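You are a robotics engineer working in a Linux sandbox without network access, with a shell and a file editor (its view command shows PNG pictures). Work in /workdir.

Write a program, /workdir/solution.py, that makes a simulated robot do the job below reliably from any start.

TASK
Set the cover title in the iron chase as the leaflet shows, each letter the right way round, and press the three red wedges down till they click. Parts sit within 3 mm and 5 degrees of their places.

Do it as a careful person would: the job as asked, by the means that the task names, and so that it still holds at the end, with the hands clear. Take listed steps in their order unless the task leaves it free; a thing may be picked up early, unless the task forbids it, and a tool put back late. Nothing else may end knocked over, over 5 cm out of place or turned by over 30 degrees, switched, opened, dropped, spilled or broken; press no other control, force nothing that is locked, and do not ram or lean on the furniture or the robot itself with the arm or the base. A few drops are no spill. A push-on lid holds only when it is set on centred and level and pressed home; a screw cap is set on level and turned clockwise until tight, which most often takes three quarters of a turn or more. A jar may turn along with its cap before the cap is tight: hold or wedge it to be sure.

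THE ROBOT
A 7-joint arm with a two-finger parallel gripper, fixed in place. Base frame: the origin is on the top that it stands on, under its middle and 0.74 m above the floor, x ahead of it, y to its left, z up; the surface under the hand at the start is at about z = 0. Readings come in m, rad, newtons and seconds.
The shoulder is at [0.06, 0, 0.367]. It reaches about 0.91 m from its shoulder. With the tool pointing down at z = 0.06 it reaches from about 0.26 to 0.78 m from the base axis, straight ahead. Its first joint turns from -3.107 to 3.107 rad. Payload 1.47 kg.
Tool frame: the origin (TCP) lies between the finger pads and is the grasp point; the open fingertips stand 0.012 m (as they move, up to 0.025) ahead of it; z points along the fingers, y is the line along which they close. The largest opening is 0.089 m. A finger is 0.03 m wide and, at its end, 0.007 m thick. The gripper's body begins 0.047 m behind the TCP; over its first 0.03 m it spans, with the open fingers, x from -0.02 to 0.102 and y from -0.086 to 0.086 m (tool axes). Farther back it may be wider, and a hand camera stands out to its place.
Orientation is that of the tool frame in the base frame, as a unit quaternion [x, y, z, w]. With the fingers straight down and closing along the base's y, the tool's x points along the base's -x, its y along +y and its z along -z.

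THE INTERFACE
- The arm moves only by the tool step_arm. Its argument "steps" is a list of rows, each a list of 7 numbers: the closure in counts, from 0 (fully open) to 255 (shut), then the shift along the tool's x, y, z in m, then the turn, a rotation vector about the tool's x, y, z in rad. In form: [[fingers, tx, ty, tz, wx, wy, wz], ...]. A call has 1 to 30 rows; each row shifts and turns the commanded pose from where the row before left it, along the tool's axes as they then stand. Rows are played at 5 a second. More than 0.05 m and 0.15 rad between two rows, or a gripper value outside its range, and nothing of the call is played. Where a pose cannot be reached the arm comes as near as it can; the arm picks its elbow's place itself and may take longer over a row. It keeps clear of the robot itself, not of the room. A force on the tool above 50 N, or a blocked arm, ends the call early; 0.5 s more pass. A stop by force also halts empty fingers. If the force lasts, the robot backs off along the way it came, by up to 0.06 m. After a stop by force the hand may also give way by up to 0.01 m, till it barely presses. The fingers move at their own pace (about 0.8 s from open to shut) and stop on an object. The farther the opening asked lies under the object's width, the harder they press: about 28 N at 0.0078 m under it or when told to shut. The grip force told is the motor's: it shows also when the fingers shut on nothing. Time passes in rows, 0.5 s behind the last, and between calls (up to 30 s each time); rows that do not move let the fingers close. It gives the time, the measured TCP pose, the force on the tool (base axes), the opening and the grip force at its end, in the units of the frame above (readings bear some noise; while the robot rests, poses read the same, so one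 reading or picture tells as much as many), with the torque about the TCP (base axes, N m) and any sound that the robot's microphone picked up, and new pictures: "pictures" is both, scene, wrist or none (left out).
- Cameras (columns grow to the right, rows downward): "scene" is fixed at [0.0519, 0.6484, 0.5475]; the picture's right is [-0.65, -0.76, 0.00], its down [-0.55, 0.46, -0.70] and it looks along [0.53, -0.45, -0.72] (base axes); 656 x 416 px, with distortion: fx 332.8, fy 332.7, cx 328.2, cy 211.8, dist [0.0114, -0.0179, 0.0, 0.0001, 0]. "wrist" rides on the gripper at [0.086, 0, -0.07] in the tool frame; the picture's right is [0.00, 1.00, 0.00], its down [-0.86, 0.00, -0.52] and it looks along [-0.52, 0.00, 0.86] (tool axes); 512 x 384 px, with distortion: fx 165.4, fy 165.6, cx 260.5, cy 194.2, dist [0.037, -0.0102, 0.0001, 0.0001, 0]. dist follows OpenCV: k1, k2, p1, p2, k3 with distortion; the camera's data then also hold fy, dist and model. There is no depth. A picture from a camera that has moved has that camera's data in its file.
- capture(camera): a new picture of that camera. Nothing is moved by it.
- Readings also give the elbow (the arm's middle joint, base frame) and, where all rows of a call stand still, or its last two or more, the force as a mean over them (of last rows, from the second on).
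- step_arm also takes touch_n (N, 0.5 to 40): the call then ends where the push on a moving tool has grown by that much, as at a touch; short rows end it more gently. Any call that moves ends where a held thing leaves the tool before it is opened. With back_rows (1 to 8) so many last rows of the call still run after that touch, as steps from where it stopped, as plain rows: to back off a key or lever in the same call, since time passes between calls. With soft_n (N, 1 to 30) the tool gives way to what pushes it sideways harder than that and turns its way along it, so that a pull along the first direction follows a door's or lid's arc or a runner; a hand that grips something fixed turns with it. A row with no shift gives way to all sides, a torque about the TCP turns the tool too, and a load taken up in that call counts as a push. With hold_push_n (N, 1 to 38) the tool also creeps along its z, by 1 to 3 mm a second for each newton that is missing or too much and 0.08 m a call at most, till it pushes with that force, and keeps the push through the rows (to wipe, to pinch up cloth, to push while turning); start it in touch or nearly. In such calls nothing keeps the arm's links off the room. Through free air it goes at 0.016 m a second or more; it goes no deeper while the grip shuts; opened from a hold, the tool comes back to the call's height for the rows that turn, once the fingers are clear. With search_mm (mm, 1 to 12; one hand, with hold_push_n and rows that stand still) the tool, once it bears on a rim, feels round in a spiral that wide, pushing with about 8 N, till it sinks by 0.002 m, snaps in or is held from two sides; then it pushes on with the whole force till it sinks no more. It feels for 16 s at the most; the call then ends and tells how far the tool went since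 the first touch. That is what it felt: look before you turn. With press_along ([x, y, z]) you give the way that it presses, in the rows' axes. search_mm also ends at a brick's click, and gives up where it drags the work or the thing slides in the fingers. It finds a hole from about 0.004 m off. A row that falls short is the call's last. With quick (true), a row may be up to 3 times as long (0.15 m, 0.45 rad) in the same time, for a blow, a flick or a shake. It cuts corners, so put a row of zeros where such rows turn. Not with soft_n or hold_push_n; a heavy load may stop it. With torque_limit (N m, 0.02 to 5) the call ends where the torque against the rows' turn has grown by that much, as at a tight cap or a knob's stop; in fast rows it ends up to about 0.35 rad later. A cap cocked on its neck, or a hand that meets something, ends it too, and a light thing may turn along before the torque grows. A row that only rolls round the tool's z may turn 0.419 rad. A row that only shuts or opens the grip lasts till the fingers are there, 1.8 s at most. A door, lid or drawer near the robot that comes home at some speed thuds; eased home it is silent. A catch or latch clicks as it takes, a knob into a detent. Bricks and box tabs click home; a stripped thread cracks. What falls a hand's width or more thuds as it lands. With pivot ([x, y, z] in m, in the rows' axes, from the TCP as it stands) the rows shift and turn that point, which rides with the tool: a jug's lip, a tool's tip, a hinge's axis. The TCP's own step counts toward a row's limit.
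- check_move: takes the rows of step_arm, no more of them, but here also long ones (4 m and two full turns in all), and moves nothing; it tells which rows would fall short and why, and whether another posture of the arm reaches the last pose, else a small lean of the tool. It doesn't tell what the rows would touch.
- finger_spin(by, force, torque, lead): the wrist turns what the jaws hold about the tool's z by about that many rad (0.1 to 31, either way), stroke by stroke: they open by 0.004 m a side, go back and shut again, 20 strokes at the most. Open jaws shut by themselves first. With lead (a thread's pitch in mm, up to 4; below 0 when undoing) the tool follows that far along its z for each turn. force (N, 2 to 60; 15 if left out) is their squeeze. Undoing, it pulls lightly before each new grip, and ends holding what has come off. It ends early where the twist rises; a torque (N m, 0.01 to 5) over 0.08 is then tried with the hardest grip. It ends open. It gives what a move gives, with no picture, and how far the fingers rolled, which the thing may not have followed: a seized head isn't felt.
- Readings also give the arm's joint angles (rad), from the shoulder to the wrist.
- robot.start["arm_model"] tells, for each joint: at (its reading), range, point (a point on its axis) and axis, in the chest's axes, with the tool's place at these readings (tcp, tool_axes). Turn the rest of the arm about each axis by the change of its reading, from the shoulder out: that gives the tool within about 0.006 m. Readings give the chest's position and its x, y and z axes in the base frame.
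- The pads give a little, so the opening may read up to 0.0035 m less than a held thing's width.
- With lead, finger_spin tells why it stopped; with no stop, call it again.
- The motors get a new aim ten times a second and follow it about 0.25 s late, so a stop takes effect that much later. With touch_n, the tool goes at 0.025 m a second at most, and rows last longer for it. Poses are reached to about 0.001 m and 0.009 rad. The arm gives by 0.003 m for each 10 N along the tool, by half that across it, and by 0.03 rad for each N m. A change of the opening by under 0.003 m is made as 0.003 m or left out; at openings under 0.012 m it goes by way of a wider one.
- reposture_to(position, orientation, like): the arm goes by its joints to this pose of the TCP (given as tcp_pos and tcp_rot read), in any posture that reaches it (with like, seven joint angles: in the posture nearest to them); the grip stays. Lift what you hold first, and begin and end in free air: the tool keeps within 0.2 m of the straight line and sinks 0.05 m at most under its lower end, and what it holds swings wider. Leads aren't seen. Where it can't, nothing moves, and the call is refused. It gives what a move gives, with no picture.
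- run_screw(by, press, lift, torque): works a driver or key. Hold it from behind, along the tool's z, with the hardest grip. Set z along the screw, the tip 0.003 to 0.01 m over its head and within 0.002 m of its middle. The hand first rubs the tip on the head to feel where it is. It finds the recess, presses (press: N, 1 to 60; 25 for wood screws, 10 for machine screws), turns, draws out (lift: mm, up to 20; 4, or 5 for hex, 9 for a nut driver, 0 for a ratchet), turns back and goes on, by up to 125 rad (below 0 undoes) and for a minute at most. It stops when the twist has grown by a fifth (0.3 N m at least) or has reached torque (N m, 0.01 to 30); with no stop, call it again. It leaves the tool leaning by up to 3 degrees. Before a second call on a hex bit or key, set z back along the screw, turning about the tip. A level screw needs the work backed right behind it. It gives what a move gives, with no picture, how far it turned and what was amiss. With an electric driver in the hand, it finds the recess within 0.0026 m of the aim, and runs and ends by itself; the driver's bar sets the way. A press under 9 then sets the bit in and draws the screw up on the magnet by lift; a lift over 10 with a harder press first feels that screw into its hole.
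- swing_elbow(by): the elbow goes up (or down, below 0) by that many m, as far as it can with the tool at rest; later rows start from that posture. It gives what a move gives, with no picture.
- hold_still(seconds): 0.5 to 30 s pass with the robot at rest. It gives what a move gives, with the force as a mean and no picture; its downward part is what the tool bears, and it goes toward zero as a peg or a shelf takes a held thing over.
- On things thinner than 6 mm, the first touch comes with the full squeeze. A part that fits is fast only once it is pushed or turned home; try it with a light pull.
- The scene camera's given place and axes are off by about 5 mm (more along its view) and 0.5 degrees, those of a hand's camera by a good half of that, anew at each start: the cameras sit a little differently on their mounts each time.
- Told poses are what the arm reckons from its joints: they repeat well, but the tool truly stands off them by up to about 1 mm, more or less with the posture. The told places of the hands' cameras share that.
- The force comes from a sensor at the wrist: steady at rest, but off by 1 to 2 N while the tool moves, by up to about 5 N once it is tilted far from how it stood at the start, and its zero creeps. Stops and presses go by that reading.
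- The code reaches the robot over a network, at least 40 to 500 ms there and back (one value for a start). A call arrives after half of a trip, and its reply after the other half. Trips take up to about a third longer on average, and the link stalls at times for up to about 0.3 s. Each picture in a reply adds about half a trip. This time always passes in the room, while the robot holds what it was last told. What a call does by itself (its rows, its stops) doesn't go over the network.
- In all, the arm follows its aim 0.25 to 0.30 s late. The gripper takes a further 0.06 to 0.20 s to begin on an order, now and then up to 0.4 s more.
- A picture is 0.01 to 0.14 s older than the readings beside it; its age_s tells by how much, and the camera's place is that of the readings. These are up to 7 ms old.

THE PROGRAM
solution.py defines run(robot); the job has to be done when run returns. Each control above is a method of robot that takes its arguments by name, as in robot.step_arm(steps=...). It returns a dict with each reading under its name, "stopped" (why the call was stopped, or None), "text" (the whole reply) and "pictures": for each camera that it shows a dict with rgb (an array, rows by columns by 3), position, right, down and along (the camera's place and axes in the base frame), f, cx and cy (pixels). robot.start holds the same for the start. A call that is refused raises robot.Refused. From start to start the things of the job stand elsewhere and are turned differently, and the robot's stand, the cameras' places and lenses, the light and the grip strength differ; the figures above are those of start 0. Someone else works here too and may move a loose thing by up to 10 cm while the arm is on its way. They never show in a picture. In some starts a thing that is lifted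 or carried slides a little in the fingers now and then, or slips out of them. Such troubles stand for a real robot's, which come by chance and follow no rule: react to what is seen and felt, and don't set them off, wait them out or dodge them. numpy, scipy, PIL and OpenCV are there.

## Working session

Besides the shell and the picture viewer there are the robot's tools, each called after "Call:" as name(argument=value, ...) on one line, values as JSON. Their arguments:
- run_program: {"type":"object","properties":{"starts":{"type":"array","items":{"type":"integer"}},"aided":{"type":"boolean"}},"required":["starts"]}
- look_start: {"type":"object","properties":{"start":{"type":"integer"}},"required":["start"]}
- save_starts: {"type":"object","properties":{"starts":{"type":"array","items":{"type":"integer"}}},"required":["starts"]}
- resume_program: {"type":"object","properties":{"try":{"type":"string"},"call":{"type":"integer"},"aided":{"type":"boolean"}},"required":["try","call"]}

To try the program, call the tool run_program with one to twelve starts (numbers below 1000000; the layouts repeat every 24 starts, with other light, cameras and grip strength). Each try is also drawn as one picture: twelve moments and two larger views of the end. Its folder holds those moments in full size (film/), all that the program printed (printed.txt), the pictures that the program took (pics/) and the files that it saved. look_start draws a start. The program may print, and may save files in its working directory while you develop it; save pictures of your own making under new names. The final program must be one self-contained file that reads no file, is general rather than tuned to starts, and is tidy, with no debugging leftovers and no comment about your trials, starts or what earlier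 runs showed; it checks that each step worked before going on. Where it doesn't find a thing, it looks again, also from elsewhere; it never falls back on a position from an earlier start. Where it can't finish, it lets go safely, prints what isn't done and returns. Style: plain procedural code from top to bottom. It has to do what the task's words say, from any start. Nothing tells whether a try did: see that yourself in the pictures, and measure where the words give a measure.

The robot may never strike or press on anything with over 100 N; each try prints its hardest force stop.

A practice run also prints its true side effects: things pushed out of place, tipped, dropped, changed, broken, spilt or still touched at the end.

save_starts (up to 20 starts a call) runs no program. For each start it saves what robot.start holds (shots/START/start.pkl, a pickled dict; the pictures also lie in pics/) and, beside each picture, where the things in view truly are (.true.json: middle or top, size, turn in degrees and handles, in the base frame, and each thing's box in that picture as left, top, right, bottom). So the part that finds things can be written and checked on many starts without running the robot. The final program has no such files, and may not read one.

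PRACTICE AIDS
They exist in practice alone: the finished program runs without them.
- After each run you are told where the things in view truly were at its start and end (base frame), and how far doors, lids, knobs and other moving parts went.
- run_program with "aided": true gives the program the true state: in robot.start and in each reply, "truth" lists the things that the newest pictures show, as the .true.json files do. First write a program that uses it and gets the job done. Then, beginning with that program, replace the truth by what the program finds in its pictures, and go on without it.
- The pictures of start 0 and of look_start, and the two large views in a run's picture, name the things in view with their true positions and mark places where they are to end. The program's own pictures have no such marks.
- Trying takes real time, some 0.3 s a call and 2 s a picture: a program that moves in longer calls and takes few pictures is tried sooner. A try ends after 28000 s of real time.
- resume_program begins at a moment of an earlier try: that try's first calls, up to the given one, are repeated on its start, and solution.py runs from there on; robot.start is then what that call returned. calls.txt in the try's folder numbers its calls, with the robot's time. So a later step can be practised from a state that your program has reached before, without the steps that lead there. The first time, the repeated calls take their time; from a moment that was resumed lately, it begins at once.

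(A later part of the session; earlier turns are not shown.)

```bash
cd /workdir && cat src/00_head.py src/10_geometry.py src/20_arm.py
```

```text
"""Set the cover title in the iron chase as the leaflet shows and lock it with the wedges."""
from functools import lru_cache
from itertools import product
from types import SimpleNamespace as Record

import cv2
import numpy as np
from scipy.sparse import csr_matrix
from scipy.spatial import ConvexHull
from scipy.spatial.transform import Rotation

MM = 0.001
UP = np.array([0.0, 0.0, 1.0])
FINGERS_DOWN = np.diag([1.0, -1.0, -1.0])

# The robot: first joint's axis, stand, gripper and hand camera.
SHOULDER = np.array([0.06, 0.0])
STAND = (((0.0, 0.048, 0.083), (0.278, 0.346, 0.036)),
         ((0.0, 0.0, 0.033), (0.22, 0.22, 0.066)),
         ((0.06, 0.0, 0.25), (0.125, 0.125, 0.30)))
WIDE = 0.089
FINGER_WIDTH, FINGER_THICKNESS = 0.030, 0.007
TIP_BY_OPENING = ((0, 0.008, 0.019, 0.037, 0.054, 0.072, 0.089),
                  (0.0241, 0.0247, 0.0249, 0.0243, 0.0218, 0.0181, 0.0118))
CAMERA = np.array([0.086, 0.0, -0.07])
HAND_ROW = 305
WRIST_TURN = 2.6

# The bench.
MAT = np.array([0.90, 0.329, 0.006])
LEAFLET = np.array([0.42, 0.30])
LEAFLET_SLOPE, LEAFLET_FOOT = np.radians(60), 0.18
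WALLS = (((0.0, 0.56, 0.5), (2.0, 0.4, 1.2)), ((0.85, 0.0, 0.5), (0.4, 2.0, 1.2)))
CELL = 0.002

# The chase: its outside, the bed between its walls, and the ribs that guide the wedges.
CHASE = np.array([0.194, 0.147, 0.015])
BED = np.array([0.1637, 0.1171, 0.012])
RIBS = ((-0.069, -0.0545), (-0.035, -0.0545), (0.003, -0.0545), (0.037, -0.0545), (0.078, -0.016), (0.078, 0.036))

# The parts, in mm. A letter block has its width and the outline of its mirrored face.
BARS = {"long bar": (128.6, 15, 18), "thin strip": (128.6, 8, 18), "side bar": (98, 16, 18)}
WEDGES = {"short wedge": (30, 18.6, 20), "long wedge": (48, 18.6, 20)}
WEDGE_SHOULDER, WEDGE_TAPER = 0.010, (0.002, 0.003)
BLOCK_LENGTH, BLOCK_HEIGHT, RELIEF = 30, 23, 0.003
LETTERS = {
    "A": (23, "10,-12.5 2.4,12.5 -2.4,12.5 -10,-12.5 -5.6,-12.5 -3.6,-6.4 3.6,-6.4 5.6,-12.5|-2.4,-2.3 0,6 2.4,-2.3"),
    "B": (21, "9,-12.5 9,12.5 -2,12.5 -6,11 -8,6.5 -7,3 -4.5,0.6 -8,-2 -9,-6 -7,-10.7 -2,-12.5"
              "|5,2.2 -2,2.2 -4,5.3 -2,8.4 5,8.4|5,-8.4 -2.6,-8.4 -4.8,-5 -2.6,-1.9 5,-1.9"),
    "C": (22, "-9.4,-6 -6.5,-10.6 -3.3,-12.3 0,-12.8 4.3,-11.7 7.8,-8.3 9.7,-3.3 9.7,3.3 7.8,8.3 4.3,11.7 0,12.8 "
              "-3.3,12.3 -6.5,10.6 -9.2,6.5 -5.3,4.8 -2.8,7.7 0,8.7 3,7.5 5,4 5.6,0 5,-4 3,-7.5 0,-8.7 -2.8,-7.7 -5.5,-4.4"),
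    "D": (21, "9.2,-12.5 9.2,12.5 0.5,12.5 -3.6,11.6 -6.9,8.6 -8.8,3.4 -8.8,-3.4 -6.9,-8.6 -3.6,-11.6 0.5,-12.5"
              "|5,-8.4 1,-8.4 -2.2,-7 -4.1,-3.8 -4.6,0 -4.1,3.8 -2.2,7 1,8.4 5,8.4"),
    "E": (20, "8.5,-12.5 8.5,12.5 -7.8,12.5 -7.8,8.4 4.3,8.4 4.3,2.2 -6.8,2.2 -6.8,-1.9 4.3,-1.9 4.3,-8.4 "
              "-8.3,-8.4 -8.3,-12.5"),
    "G": (22, "-9.6,0.8 -9.6,-8 -4.8,-11.8 0,-12.8 4.3,-11.7 7.8,-8.3 9.7,-3.3 9.7,3.3 7.8,8.3 4.3,11.7 0,12.8 "
              "-3.3,12.3 -6.5,10.6 -8.8,6.8 -5,5 -2.8,7.7 0,8.7 3,7.5 5,4 5.6,0 5,-4 3,-7.5 0,-8.7 -3,-8.1 "
              "-5.6,-6 -5.6,-3.1 -0.8,-3.1 -0.8,0.8"),
    "I": (12, "2.1,-12.5 2.1,12.5 -2.1,12.5 -2.1,-12.5"),
    "N": (20, "-9,-12.5 -4.2,-12.5 4.9,5.5 4.9,-12.5 9,-12.5 9,12.5 4.2,12.5 -4.9,-5.5 -4.9,12.5 -9,12.5"),
    "P": (20, "8.6,-12.5 8.6,12.5 -2,12.5 -5.5,11.5 -7.8,9.2 -8.7,5 -7.8,0.6 -5.5,-2 -2,-3.2 4.4,-3.2 4.4,-12.5"
              "|4.4,0.9 -1.8,0.9 -3.8,2.2 -4.5,4.7 -3.8,7.2 -1.8,8.4 4.4,8.4"),
    "R": (22, "9.4,-12.5 9.4,12.5 -2,12.5 -5.5,11.5 -7.8,9.2 -8.6,5.5 -7.8,2 -4.2,-1.7 -9.3,-12.5 -4.6,-12.5 "
              "0.4,-3.2 5.2,-3.2 5.2,-12.5|5.2,0.9 -1.5,0.9 -3.5,2.2 -4.2,4.8 -3.5,7.2 -1.5,8.4 5.2,8.4"),
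    "Y": (22, "2.1,-12.5 2.1,-2 9.3,12.5 4.6,12.5 0,2.6 -4.6,12.5 -9.3,12.5 -2.1,-2 -2.1,-12.5"),
    "*": (14, "0,8.7 -1.8,7.2 -2.3,4.9 -5.2,5.5 -6.7,4.2 -6.3,2.2 -4.5,0 -6.3,-2.2 -6.7,-4.2 -5.2,-5.5 -2.3,-4.9 "
              "-1.8,-7.2 0,-8.7 1.8,-7.2 2.3,-4.9 5.2,-5.5 6.7,-4.2 6.3,-2.2 4.5,0 6.3,2.2 6.7,4.2 5.2,5.5 2.3,4.9 1.8,7.2"),
}
SAME_WHEN_TURNED = "IN*"

# Ranges of redness and of yellowness, as against the mat.
HUES = {"block": ((-0.2, 0.2), (-0.3, 0.5)), "long bar": ((0.05, 0.42), (-0.1, 0.6)),
        "thin strip": ((0.3, 1.2), (0.05, 1.0)), "side bar": ((-1.2, -0.25), (-0.5, 0.3)),
        "short wedge": ((0.45, 3.0), (-0.6, 0.1)), "long wedge": ((0.45, 3.0), (-0.6, 0.1))}


class Trouble(Exception):
    """A step did not work out."""


# ---------------------------------------------------------------- geometry

def turn(vector):
    return cv2.Rodrigues(np.asarray(vector, float))[0]


def turn_vector(matrix):
    return Rotation.from_matrix(matrix).as_rotvec()


def pose(position=(0, 0, 0), axes=np.eye(3)):
    frame = np.eye(4)
    frame[:3, :3], frame[:3, 3] = axes, position
    return frame


def flat(x, y, z, yaw=0.0):
    return pose((x, y, z), turn((0, 0, yaw)))


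def inverse(frame):
    return pose(-frame[:3, :3].T @ frame[:3, 3], frame[:3, :3].T)


def carry(frame, points):
    return np.asarray(points, float) @ frame[:3, :3].T + frame[:3, 3]


def shifted(frame, vector):
    return pose(frame[:3, 3] + vector, frame[:3, :3])


def wrap(angle):
    return (angle + np.pi) % (2 * np.pi) - np.pi


def yaw_of(vector):
    return np.arctan2(vector[1], vector[0])


def distance(a, b):
    return np.linalg.norm(a[:2, 3] - b[:2, 3])


def bearing(point):
    return yaw_of(point[:2] - SHOULDER)


def radius(point):
    return np.linalg.norm(point[:2] - SHOULDER)


def tool_axes(heading, lean=(0, 0, 0)):
    """Fingers down and the camera's side towards the heading, then leant over."""
    return turn(lean) @ turn((0, 0, heading)) @ FINGERS_DOWN


def swing(source, target):
    """The shortest turn, as a vector, that brings one direction onto another."""
    axis = np.cross(source, target)
    sine = np.linalg.norm(axis)
    return axis * np.arctan2(sine, np.dot(source, target)) / max(sine, 1e-9)


def heading_and_lean(frame):
    lean = swing(-UP, frame[:3, 2])
    return yaw_of(turn(-lean) @ frame[:3, 0]), lean


def lattice(low, high, spacing):
    """Points on the faces of a box."""
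    ticks = [np.linspace(a, b, int(np.ceil(abs(b - a) / spacing)) + 1) for a, b in zip(low, high)]
    points = np.stack(np.meshgrid(*ticks), -1).reshape(-1, 3)
    return points[(np.isclose(points, low) | np.isclose(points, high)).any(1)]


def gap_to_box(points, frame, size):
    """Signed distance of each point from a box."""
    over = np.abs(carry(inverse(frame), points)) - np.asarray(size) / 2
    return np.linalg.norm(np.maximum(over, 0), axis=-1) + np.minimum(over.max(-1), 0)


# ---------------------------------------------------------------- what the arm can reach

def tip_length(opening):
    return np.interp(opening, *TIP_BY_OPENING)


def forward(model, angles):
    """The tool's pose, the joints' axes and a point on each of them."""
    axes, points, frame = [], [], pose(model.chest)
    for axis, point, change in zip(model.axis, model.point, angles - model.at):
        axes.append(frame[:3, :3] @ axis)
        points.append(carry(frame, point))
        spin = turn(axis * change)
        frame = frame @ pose(point - spin @ point, spin)
    return frame @ model.tool, np.array(axes), np.array(points)


def posture(model, goal):
    """Joint angles that reach the pose with the elbow up, or None."""
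    position = goal[:3, 3]
    out = np.clip(radius(position - 0.25 * goal[:3, 2]), 0.2, 0.7)
    angles = np.array([bearing(position), 2.2 * out - 0.5, 0, 3.6 - 3.3 * out, 0, 0.7,
                       wrap(bearing(position) - heading_and_lean(goal)[0])])
    ease = np.array([1, 1, 0.15, 1, 1, 1, 1])
    for _ in range(25):
        frame, axes, points = forward(model, angles)
        error = np.r_[position - frame[:3, 3], 0.3 * turn_vector(goal[:3, :3] @ frame[:3, :3].T)]
        if np.linalg.norm(error) < 0.5 * MM:
            roomy = angles[3] > 0.62 and abs(angles[4]) < 1.9 and abs(angles[6]) < WRIST_TURN
            return angles if roomy else None
        jacobian = np.r_[np.cross(axes, frame[:3, 3] - points).T, 0.3 * axes.T] * ease
        step = ease * (jacobian.T @ np.linalg.solve(jacobian @ jacobian.T + 1e-4 * np.eye(6), error))
        angles = np.clip(angles + step / max(1, np.abs(step).max() / 0.4), *model.limits)
    return None


def finger_boxes(opening):
    """One finger from its tip to its root, as boxes in the tool's frame."""
    tip, inner, side = tip_length(opening), opening / 2, FINGER_WIDTH / 2
    return (((-side, inner, tip - 0.014), (side, inner + FINGER_THICKNESS, tip)),
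            ((-side, inner, tip - 0.034), (side, inner + 0.012, tip - 0.016)),
            ((-side, inner, tip - 0.05), (side, inner + 0.02, tip - 0.035)),
            ((-side, min(inner, 0.025), tip - 0.10), (side, inner + 0.042, tip - 0.055)))


@lru_cache(None)
def hand_points(opening):
    """Points on the fingertips and on the rest of the hand, in the tool's frame."""
    pieces = [lattice(*box, spacing) for box, spacing in zip(finger_boxes(opening), (0.004, 0.006, 0.01, 0.015))]
    finger, links = np.concatenate(pieces[:2]), np.concatenate(pieces[2:])
    body = np.r_[lattice((-0.022, -0.055, -0.085), (0.022, 0.055, -0.042), 0.015),
                 lattice((-0.038, -0.045, -0.15), (0.06, 0.045, -0.085), 0.025),
                 lattice((-0.042, -0.042, -0.28), (0.042, 0.042, -0.15), 0.03),
                 lattice((0.06, -0.025, -0.11), (0.103, 0.025, -0.047), 0.012)]
    mirror = [1, -1, 1]
    return np.r_[finger, finger * mirror], np.r_[links, links * mirror, body]


def fixtures(job):
    """The robot's stand, the leaflet and the walls, as boxes."""
    sheet = job.leaflet @ pose(axes=turn((LEAFLET_SLOPE, 0, 0))) @ pose((0, LEAFLET[1] / 2, -0.03))
    return [(pose(middle), size) for middle, size in STAND] + [(sheet, (*LEAFLET, 0.06))] \
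        + [(job.mat @ pose(middle), size) for middle, size in WALLS]


def clearance(job, tool, opening, boxes=(), load=None):
    """Room round the hand and its load: the hand's body needs more of it than the fingertips."""
    fingers, body = hand_points(round(opening, 3))
    if load is not None:
        fingers = np.r_[fingers, load]
    points = carry(tool, np.r_[fingers, body])
    margin = np.r_[np.zeros(len(fingers)), np.full(len(body), 0.004)]
    room = (points[len(fingers):, 2] - MAT[2] - 0.004).min()
    for frame, size in fixtures(job):
        room = min(room, (gap_to_box(points, frame, size) - margin).min() - 0.003)
    low = points[:, 2] < 0.06
    for frame, size in boxes:
        if low.any() and distance(frame, tool) < 0.3:
            room = min(room, (gap_to_box(points[low], frame, size) - margin[low]).min())
    return room


# ---------------------------------------------------------------- moving

def tool_pose(reply):
    return pose(reply["tcp_pos"], Rotation.from_quat(reply["tcp_rot"]).as_matrix())


def between(job, start, goal, step):
    """Poses from start to goal; the wrist goes the way round that its joint allows."""
    (first, lean0), (last, lean1) = heading_and_lean(start), heading_and_lean(goal)
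    a, b = start[:3, 3], goal[:3, 3]
    wrist = 0.5 * job.reply["joint angles"][6] if start is job.aim else 0.0
    first = bearing(a) - wrist - wrap(bearing(a) - first - wrist)
    last = bearing(b) - wrap(bearing(b) - last)
    if np.linalg.norm(b - a) < 0.06 and abs(wrap(last - first)) < 0.1:
        last = first + wrap(last - first)
    count = int(max(1, np.ceil(np.linalg.norm(b - a) / step),
                    np.ceil((abs(last - first) + np.linalg.norm(lean1 - lean0)) / 0.14)))
    return [pose(a + (b - a) * t, tool_axes(first + (last - first) * t, lean0 + (lean1 - lean0) * t))
            for t in np.arange(1, count + 1) / count]


def leg(goal, opening=None, step=0.045, rest=1):
    """A straight move, its longest row and the still rows behind it."""
    return Record(goal=goal, opening=opening, step=step, rest=rest)


def rows_for(job, legs):
    rows, poses, frame, opening = [], [], job.aim, job.opening
    for piece in legs:
        opening = opening if piece.opening is None else piece.opening
        for following in between(job, frame, piece.goal, piece.step) + [piece.goal] * piece.rest:
            change = inverse(frame) @ following
            closure = np.clip(255 * (1 - opening / WIDE), 0, 255)
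            rows.append([float(v) for v in (closure, *change[:3, 3], *turn_vector(change[:3, :3]))])
            poses.append((following, opening))
            frame = following
    return rows, poses


def take_reply(job, reply, aim):
    """Note a reply, and keep the commanded pose in step with the measured one."""
    job.reply, job.tool = reply, tool_pose(reply)
    error = job.tool[:3, 3] - aim[:3, 3]
    twist = turn_vector(job.tool[:3, :3] @ aim[:3, :3].T)
    if np.linalg.norm(reply["contact_force"]) > 4:
        job.aim = aim
    else:
        share = 1.0 if np.linalg.norm(error) > 1.5 * MM else 0.4
        lag = 1.0 if np.linalg.norm(twist) > 0.015 else 0.4
        job.aim = pose(aim[:3, 3] + share * error, turn(lag * twist) @ aim[:3, :3])


def move(job, legs, picture=False, touch=None):
    """Play the legs. With touch, stop at that force and tell whether it came to that."""
    rows, poses = rows_for(job, legs)
    guard = {} if touch is None else {"touch_n": touch}
    for begin in range(0, len(rows), 30):
        end = min(begin + 30, len(rows))
        wanted = "wrist" if picture and end == len(rows) else "none"
        reply = job.robot.step_arm(steps=rows[begin:end], pictures=wanted, **guard)
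        aim, job.opening = poses[end - 1]
        short = "out of reach" in reply["text"]
        take_reply(job, reply, tool_pose(reply) if reply["stopped"] or short else aim)
        if touch is not None and "force" in (reply["stopped"] or ""):
            return True
        if reply["stopped"] or short:
            raise Trouble(reply["stopped"] or "a pose is out of reach")
    return False


def route(job, goal, opening, load=None):
    """Legs through free air to the goal, round the robot's stand and clear of the leaflet."""
    ends = [job.aim, goal]
    for draw, rise in ((0, 0), (0.06, 0), (0.06, 0.05), (0.12, 0.10)):
        stops = []
        for frame in ends:
            inward = carry(job.mat, [np.clip(carry(inverse(job.mat), frame[:3, 3])[0], -0.3, 0.3), 0, 0])
            inward[:2] += (inward[:2] - SHOULDER) * max(0, 0.33 / radius(inward) - 1)
            way = (inward - frame[:3, 3]) * [1, 1, 0]
            stops.append(shifted(frame, way * min(1, draw / max(np.linalg.norm(way), MM)) + rise * UP))
        middle = between(job, stops[0] if draw else job.aim, stops[1], 0.036)
        least = min(0.28, *(radius(stop[:3, 3]) for stop in stops))
        middle = [shifted(f, np.r_[(f[:2, 3] - SHOULDER) * max(0, least / radius(f[:3, 3]) - 1), 0])
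                  for f in middle]
        path = stops[:1] + middle + [goal] if draw else middle
        if all(clearance(job, frame, opening, load=load) > 0 for frame in path[:-1]):
            break
    return [leg(frame, step=0.049, rest=0) for frame in path[:-1]] + [leg(goal, rest=1)]


def travel(job, goal, opening=None, load=None, picture=False):
    """Go to a pose above the things on the bench."""
    legs = route(job, goal, max(job.opening, opening or 0), load)
    legs[0].opening = opening
    move(job, legs, picture)


def reposture(job, goal, angles):
    quaternion = Rotation.from_matrix(goal[:3, :3]).as_quat()
    try:
        reply = job.robot.reposture_to(position=goal[:3, 3].tolist(), orientation=quaternion.tolist(),
                                       like=angles.tolist())
    except job.robot.Refused:
        return False
    take_reply(job, reply, goal)
    return True


def raise_elbow(job):
    """Bring the elbow back up if it has drifted to the side."""
    angles = posture(job.model, job.aim)
    if angles is not None and abs(job.reply["joint angles"][2] - angles[2]) > 0.6:
        reposture(job, job.aim, angles)


def viewpoint(job, target, height, ahead, heading=None, firm=0.02):
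    """A free pose whose camera is that high, with the target that far ahead of the fingers."""
    if heading is None:
        heading = heading_and_lean(job.aim)[0]
    outward = np.r_[(target[:2] - SHOULDER) / radius(target), 0]
    options = product(np.linspace(-np.pi, np.pi, 17)[1:], (0, 0.25, -0.25, -0.5), (0, -0.03, 0.03, -0.06, -0.1),
                      (0, 0.04, 0.08))
    for swerve, lean, slide, rise in sorted(options, key=lambda o: firm * abs(o[0]) + 0.15 * abs(o[1])
                                            + abs(o[2]) + 1.1 * o[3]):
        axes = tool_axes(heading + swerve, lean * np.cross(outward, UP))
        depth = (height + rise - target[2] + (axes @ ((ahead + slide, 0, 0) - CAMERA))[2]) / -axes[2, 2]
        tool = pose(target - axes @ (ahead + slide, 0, depth), axes)
        lowest = carry(tool, np.concatenate(hand_points(WIDE)))[:, 2].min()
        if ahead + slide < 0.115 and lowest > 0.045 and clearance(job, tool, WIDE) > 0.01 \
                and posture(job.model, tool) is not None:
            return tool
    raise Trouble("no place to look from")


def unfold(job):
    """Leave the posture of the start for one with the elbow up, high over the mat."""
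    spot = job.mat[:3, 3] + (0, 0, 0.28)
    spot[:2] += (spot[:2] - SHOULDER) * (np.clip(radius(spot), 0.36, 0.42) / radius(spot) - 1)
    start, wrist = np.array(job.reply["joint angles"]), job.reply["joint angles"][6]
    goal = pose(spot, tool_axes(bearing(spot) - np.clip(wrist, -1.5, 1.5)))
    angles = posture(job.model, goal)
    swept = [forward(job.model, start + (angles - start) * t)[0] for t in np.linspace(0.1, 1, 10)]
    if min(clearance(job, frame, WIDE) for frame in swept) < 0.02 or not reposture(job, goal, angles):
        travel(job, goal, WIDE)
```

```bash
cd /workdir && cat src/25_shapes.py src/30_sight.py
```

```text
# ---------------------------------------------------------------- shapes

def stretch(start, end, faces, spacing, inked=False):
    """Points along an edge, each with the edge's direction and the normals of the faces beside it."""
    start, end = np.asarray(start, float), np.asarray(end, float)
    length = np.linalg.norm(end - start)
    count = int(max(1, round(length / spacing)))
    return [(start + (end - start) * (i + 0.5) / count, (end - start) / length, faces, inked) for i in range(count)]


def solid_edges(corners, spacing):
    hull = ConvexHull(corners)
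    edges = []
    for facet, others in enumerate(hull.neighbors):
        for other in others[others > facet]:
            faces = hull.equations[[facet, other], :3]
            if faces[0] @ faces[1] < 0.99:
                ends = hull.points[np.intersect1d(hull.simplices[facet], hull.simplices[other])]
                edges += stretch(*ends, faces, spacing)
    return edges


def corners_of(size):
    return lattice(-np.asarray(size) / 2, np.asarray(size) / 2, 1)


def form_from(edges):
    points, along, faces, inked = map(np.array, zip(*edges))
    return Record(points=points, along=along, faces=faces.transpose(1, 0, 2), inked=inked)


def sides_of(polygon):
    return zip(polygon, np.roll(polygon, -1, axis=0))


def size_of(kind):
    if kind in LETTERS:
        return MM * np.array([LETTERS[kind][0], BLOCK_LENGTH, BLOCK_HEIGHT])
    if kind in BARS or kind in WEDGES:
        return MM * np.array({**BARS, **WEDGES}[kind])
    return {"chase": CHASE, "mat": MAT, "leaflet": np.r_[LEAFLET, 0.002]}[kind]


def glyph_of(kind):
    return [MM * np.array([point.split(",") for point in outline.split()], float)
            for outline in LETTERS[kind][1].split("|")]


@lru_cache(None)
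def form_of(kind, spacing):
    """The edges that a thing of this kind shows."""
    size = size_of(kind)
    corners, edges = corners_of(size), []
    top = corners[:, 2] > 0
    if kind in LETTERS:
        corners[top, 2] -= RELIEF
        for start, end in (side for outline in glyph_of(kind) for side in sides_of(outline)):
            outward = np.cross(np.r_[end - start, 0], UP) / np.linalg.norm(end - start)
            for height, wall in ((size[2] / 2, -outward), (size[2] / 2 - RELIEF, outward)):
                edges += stretch((*start, height), (*end, height), (UP, wall), 0.8 * spacing, inked=True)
    elif kind in WEDGES:
        foot = corners[~top] - np.sign(corners[~top]) * (*WEDGE_TAPER, 0)
        corners = np.r_[corners[top], corners[top] - WEDGE_SHOULDER * UP, foot]
    elif kind == "chase":
        for start, end in sides_of(np.array([(-1, -1), (1, -1), (1, 1), (-1, 1)]) * BED[:2] / 2):
            inward = np.r_[-(start + end) / np.linalg.norm(start + end), 0]
            for height, face in ((size[2] / 2, UP), (size[2] / 2 - BED[2], inward)):
                edges += stretch((*start, height), (*end, height), (face, face), spacing)
    elif kind in ("mat", "leaflet"):
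        for start, end in sides_of(corners[top][[0, 1, 3, 2]]):
            edges += stretch(start, end, (UP, UP), spacing)
        return form_from(edges)
    return form_from(edges + solid_edges(corners, spacing))


def likenesses(kind):
    """The turns after which a part looks and fits as before."""
    turns = [np.eye(3)]
    if kind not in LETTERS or kind in SAME_WHEN_TURNED:
        turns.append(np.diag([-1.0, -1.0, 1.0]))
    if kind in BARS:
        turns += [np.diag([1.0, -1.0, -1.0]), np.diag([-1.0, 1.0, -1.0])]
    return turns


def ways_to_lie(kind):
    """The turns that lay an upright part on its other faces."""
    quarter = np.pi / 2
    turns = [(quarter, 0, 0)]
    if kind not in BARS:
        turns += [(0, quarter, 0), (np.pi, 0, 0)]
    if len(likenesses(kind)) == 1:
        turns += [(-quarter, 0, 0), (0, -quarter, 0)]
    return [turn(vector) for vector in turns]


def height_of(kind, axes):
    """How far the middle of a part lies above its lowest corner."""
    return np.abs(axes[..., 2, :]) @ size_of(kind) / 2


# ---------------------------------------------------------------- pictures

def blurred(image, sigma):
    if np.iscomplexobj(image):
        return blurred(image.real, sigma) + 1j * blurred(image.imag, sigma)
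    return cv2.GaussianBlur(image, (0, 0), sigma)


def slope(image):
    """The gradient, as a complex number for each pixel."""
    return (cv2.Scharr(image, -1, 1, 0) + 1j * cv2.Scharr(image, -1, 0, 1)) / 32


def view_of(job, reply, camera="wrist"):
    """A picture without distortion, with its edges and with the hand masked out."""
    picture = reply["pictures"][camera]
    lens = np.array([[picture["f"], 0, picture["cx"]], [0, picture["fy"], picture["cy"]], [0, 0, 1.0]])
    height, width = picture["rgb"].shape[:2]
    maps = cv2.initUndistortRectifyMap(lens, np.array(picture["dist"]), None, lens, (width, height), cv2.CV_32FC1)
    rgb = cv2.remap(np.float32(picture["rgb"]), *maps, cv2.INTER_CUBIC, borderMode=cv2.BORDER_REPLICATE)
    rgb = blurred(np.maximum(rgb, 0), 0.6)
    axes = np.array([picture["right"], picture["down"], picture["along"]]).T
    view = Record(lens=lens, rgb=rgb, told=pose(picture["position"], Rotation.from_matrix(axes).as_matrix()),
                  mount=job.mount if camera == "wrist" else np.eye(4))
    free = np.uint8((maps[0] > 2) & (maps[0] < width - 3) & (maps[1] > 2) & (maps[1] < height - 3))
    if camera == "wrist":
        free[HAND_ROW:] = 0
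        for low, high in finger_boxes(reply["opening"]):
            for side in (1, -1):
                corners = pixels(view, carry(tool_pose(reply), lattice(low, high, 1) * [1, side, 1]))
                hull = cv2.convexHull(np.int32(np.c_[corners.real, corners.imag]))
                cv2.fillConvexPoly(free, hull, 0)
    view.free = np.float32(cv2.erode(free, np.ones((7, 7))))
    red, green, blue = cv2.split(rgb)
    light = (red + green + blue) / 3
    floor = 0.7 + 0.02 * blurred(cv2.dilate(light, np.ones((7, 7))), 2)
    edges = sum(slope(tone) ** 2 for tone in (light, 1.4 * (red - green), 1.2 * (green - blue)))
    view.edges = np.complex64(edges / (np.abs(edges) + np.sqrt(np.abs(edges)) * floor + floor ** 2))
    view.wood = (red + green) / 2 - blue + 0.25 * light
    ink = slope(view.wood)
    view.ink = np.complex64(ink / (np.abs(ink) + 1.5 * floor))
    view.soft = Record(edges=blurred(view.edges, 1.1), ink=blurred(view.ink, 1.1))
    view.chroma = -np.diff(np.log(blurred(rgb, 0.8) + 5))
    return view


def eye_of(view):
    return view.told @ view.mount


def pixels(view, points):
    """Where points show, as column + 1j * row."""
    rays = carry(inverse(eye_of(view)), points) @ view.lens.T
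    return np.complex64((rays[..., 0] + 1j * rays[..., 1]) / np.maximum(rays[..., 2], 1e-3))


def sample(image, places):
    """The image's values at those places; zero outside it."""
    if np.iscomplexobj(image):
        return sample(image.view(np.float32).reshape(*image.shape, 2), places).view(np.complex64)[..., 0]
    rows = np.complex64(places).reshape(-1, places.shape[-1], 1).view(np.float32)
    values = cv2.remap(image, rows, None, cv2.INTER_LINEAR)
    return values.reshape(places.shape + image.shape[2:])


def hidden(points, eye, boxes):
    """Which points lie behind one of the boxes."""
    behind = np.zeros(len(points), bool)
    for frame, size in boxes:
        start = carry(inverse(frame), points)
        way = carry(inverse(frame), eye) - start + 1e-9
        half = np.asarray(size) / 2 - 0.5 * MM
        near, far = np.sort([(-half - start) / way, (half - start) / way], axis=0)
        behind |= (far.min(1) > np.maximum(near.max(1), 0)) & (near.max(1) < 1)
    return behind


def trace(view, form, frames):
    """The form's edge points: where they are, where they show, their normals there and how well they show."""
    axes, middle = frames[..., :3, :3], frames[..., None, :3, 3]
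    points = form.points @ axes.swapaxes(-1, -2) + middle
    places = pixels(view, points)
    tangents = pixels(view, points + MM * form.along @ axes.swapaxes(-1, -2)) - places
    normals = np.complex64(1j * tangents / (np.abs(tangents) + 1e-9))
    sight = (eye_of(view)[:3, 3] - points) @ axes
    first, second = ((faces * sight).sum(-1) / np.linalg.norm(sight, axis=-1) for faces in form.faces)
    shown = np.where(form.inked, (first > 0.25) & (second > 0), np.maximum(first, second) > 0.05)
    return points, places, normals, shown * np.minimum(np.abs(tangents), 1.5) * sample(view.free, places)


def response(view, inked, places, normals):
    """How much of an edge with those normals the picture has at the places, from -1 to 1."""
    normals = normals.conj()[:, None]
    return np.where(inked[:, None], sample(view.ink, places) * normals, sample(view.edges, places) * normals ** 2).real


def fit(views, form, frame, prior, boxes=(), spreads=(2.0, 1.2, 0.7, 0.5), mount=None):
    """Move the frame till the form's edges lie on the pictures' edges.

    prior(frame) gives the change that would suit what is known beforehand, and its weights.
    With a mount, the camera's place on the hand is corrected as well."""
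    offsets = np.linspace(-3, 3, 25)
    for spread in spreads:
        slopes, profiles, weights, widths = [], [], [], []
        for view in views:
            points, places, normals, shown = trace(view, form, frame)
            eye = eye_of(view)
            shown = shown * ~hidden(points, eye[:3, 3], boxes)
            keep = shown > 0.05
            if not keep.any():
                continue
            points, places, normals = points[keep], places[keep], normals[keep]
            drift = ((pixels(view, points + MM * np.eye(3)[:, None]) - places) * normals.conj()).real.T / MM
            width = np.maximum(spread * MM * np.linalg.norm(drift, axis=1), 0.8)
            on_mount = -np.c_[drift @ eye[:3, :3], np.cross(points - eye[:3, 3], drift) @ eye[:3, :3]]
            slopes.append(np.c_[drift, np.cross(points - frame[:3, 3], drift), on_mount] / width[:, None])
            across = places[:, None] + (normals * width)[:, None] * offsets
            profiles.append(np.maximum(response(view, form.inked[keep], across, normals), 0) ** 3)
            weights.append(np.minimum(shown[keep], 1))
        if not slopes:
            break
        count = 6 if mount is None else 12
        slopes, profiles, weights = np.concatenate(slopes)[:, :count], np.concatenate(profiles), np.concatenate(weights)
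        wish, firmness = prior(frame)
        if mount is not None:
            wish = np.r_[wish, -mount[:3, 3], -turn_vector(mount[:3, :3])]
            firmness = np.r_[firmness, np.repeat([0.003, 0.006], 3) ** -2.0]
        change = np.zeros(count)
        for _ in range(5):
            chance = profiles * np.exp(-0.5 * (offsets - (slopes @ change)[:, None]) ** 2)
            total = chance.sum(1) + 1e-9
            weighted = slopes.T * weights * total / (total + 0.3)
            change = np.linalg.solve(weighted @ slopes + np.diag(firmness),
                                     weighted @ (chance @ offsets / total) + firmness * wish)
        frame = pose(frame[:3, 3] + change[:3], turn(change[3:6]) @ frame[:3, :3])
        if mount is not None:
            mount[:] = mount @ pose(change[6:9], turn(change[9:]))
    return frame


def search(views, form, frames, reach, step):
    """Slide each frame over the bench; give the frames where they match best, best first, and their scores."""
    ticks = np.arange(-round(reach / step), round(reach / step) + 1) * step
    shifts = np.array(list(product(ticks, ticks, [0])))
    scores = np.zeros((len(frames), len(shifts)))
    for view in views:
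        points, _, normals, shown = trace(view, form, frames)
        which, index = np.nonzero(shown > 0.05)
        if len(which):
            to_rays = view.lens @ eye_of(view)[:3, :3].T
            rays = np.float32(to_rays @ (points[which, index] - eye_of(view)[:3, 3]).T)[..., None] \
                + np.float32(to_rays @ shifts.T)[:, None]
            places = (rays[0] + 1j * rays[1]) / np.maximum(rays[2], 1e-3)
            match = response(view.soft, form.inked[index], places, normals[which, index]) - 0.2
            scores += csr_matrix((shown[which, index], (which, np.arange(len(which)))),
                                 (len(frames), len(which))) @ match
    order = np.argsort(-scores.max(1))
    return [(scores[i].max(), shifted(frames[i], shifts[scores[i].argmax()])) for i in order]


def support(views, form, frame, boxes=()):
    """How well the pictures bear out the form's edges: the mean match, and how much of them shows."""
    total = seen = 1e-6
    for view in views:
        points, places, normals, shown = trace(view, form, frame)
        shown = shown * ~hidden(points, eye_of(view)[:3, 3], boxes)
        across = places[:, None] + normals[:, None] * np.float32([-0.5, 0, 0.5])
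        total += shown @ response(view, form.inked, across, normals).max(1)
        seen += shown.sum()
    return total / seen, seen


@lru_cache(None)
def face_of(kind):
    """Points on a block's face, and how much bare wood there is at each."""
    size = size_of(kind)
    grid = np.stack(np.meshgrid(*(np.arange(-half + 0.75 * MM, half - 0.5 * MM, 0.5 * MM) for half in size[:2] / 2)), -1)
    wood = np.ones(grid.shape[:2], np.float32)
    cv2.fillPoly(wood, [np.int32((outline - grid[0, 0]) / (0.5 * MM) * 8) for outline in glyph_of(kind)], 0, shift=3)
    points = np.dstack([grid, np.full(wood.shape, size[2] / 2 - RELIEF / 3)])
    return points[::2, ::2].reshape(-1, 3), blurred(wood, 1.2)[::2, ::2].ravel()


def legibility(views, kind, frame):
    """How well the block's face reads as that letter, in the views that show it."""
    points, wood = face_of(kind)
    total, weight = 0.0, 0.02
    for view in views:
        sight = eye_of(view)[:3, 3] - frame[:3, 3]
        facing = sight @ frame[:3, 2] / np.linalg.norm(sight)
        places = pixels(view, carry(frame, points))
        if facing > 0.35 and sample(view.free, places).mean() > 0.9:
            share = facing ** 4 * (0.12 / np.linalg.norm(sight)) ** 2
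            total += share * cv2.matchTemplate(sample(view.wood, places), wood, cv2.TM_CCOEFF_NORMED).item()
            weight += share
    return total / weight
```

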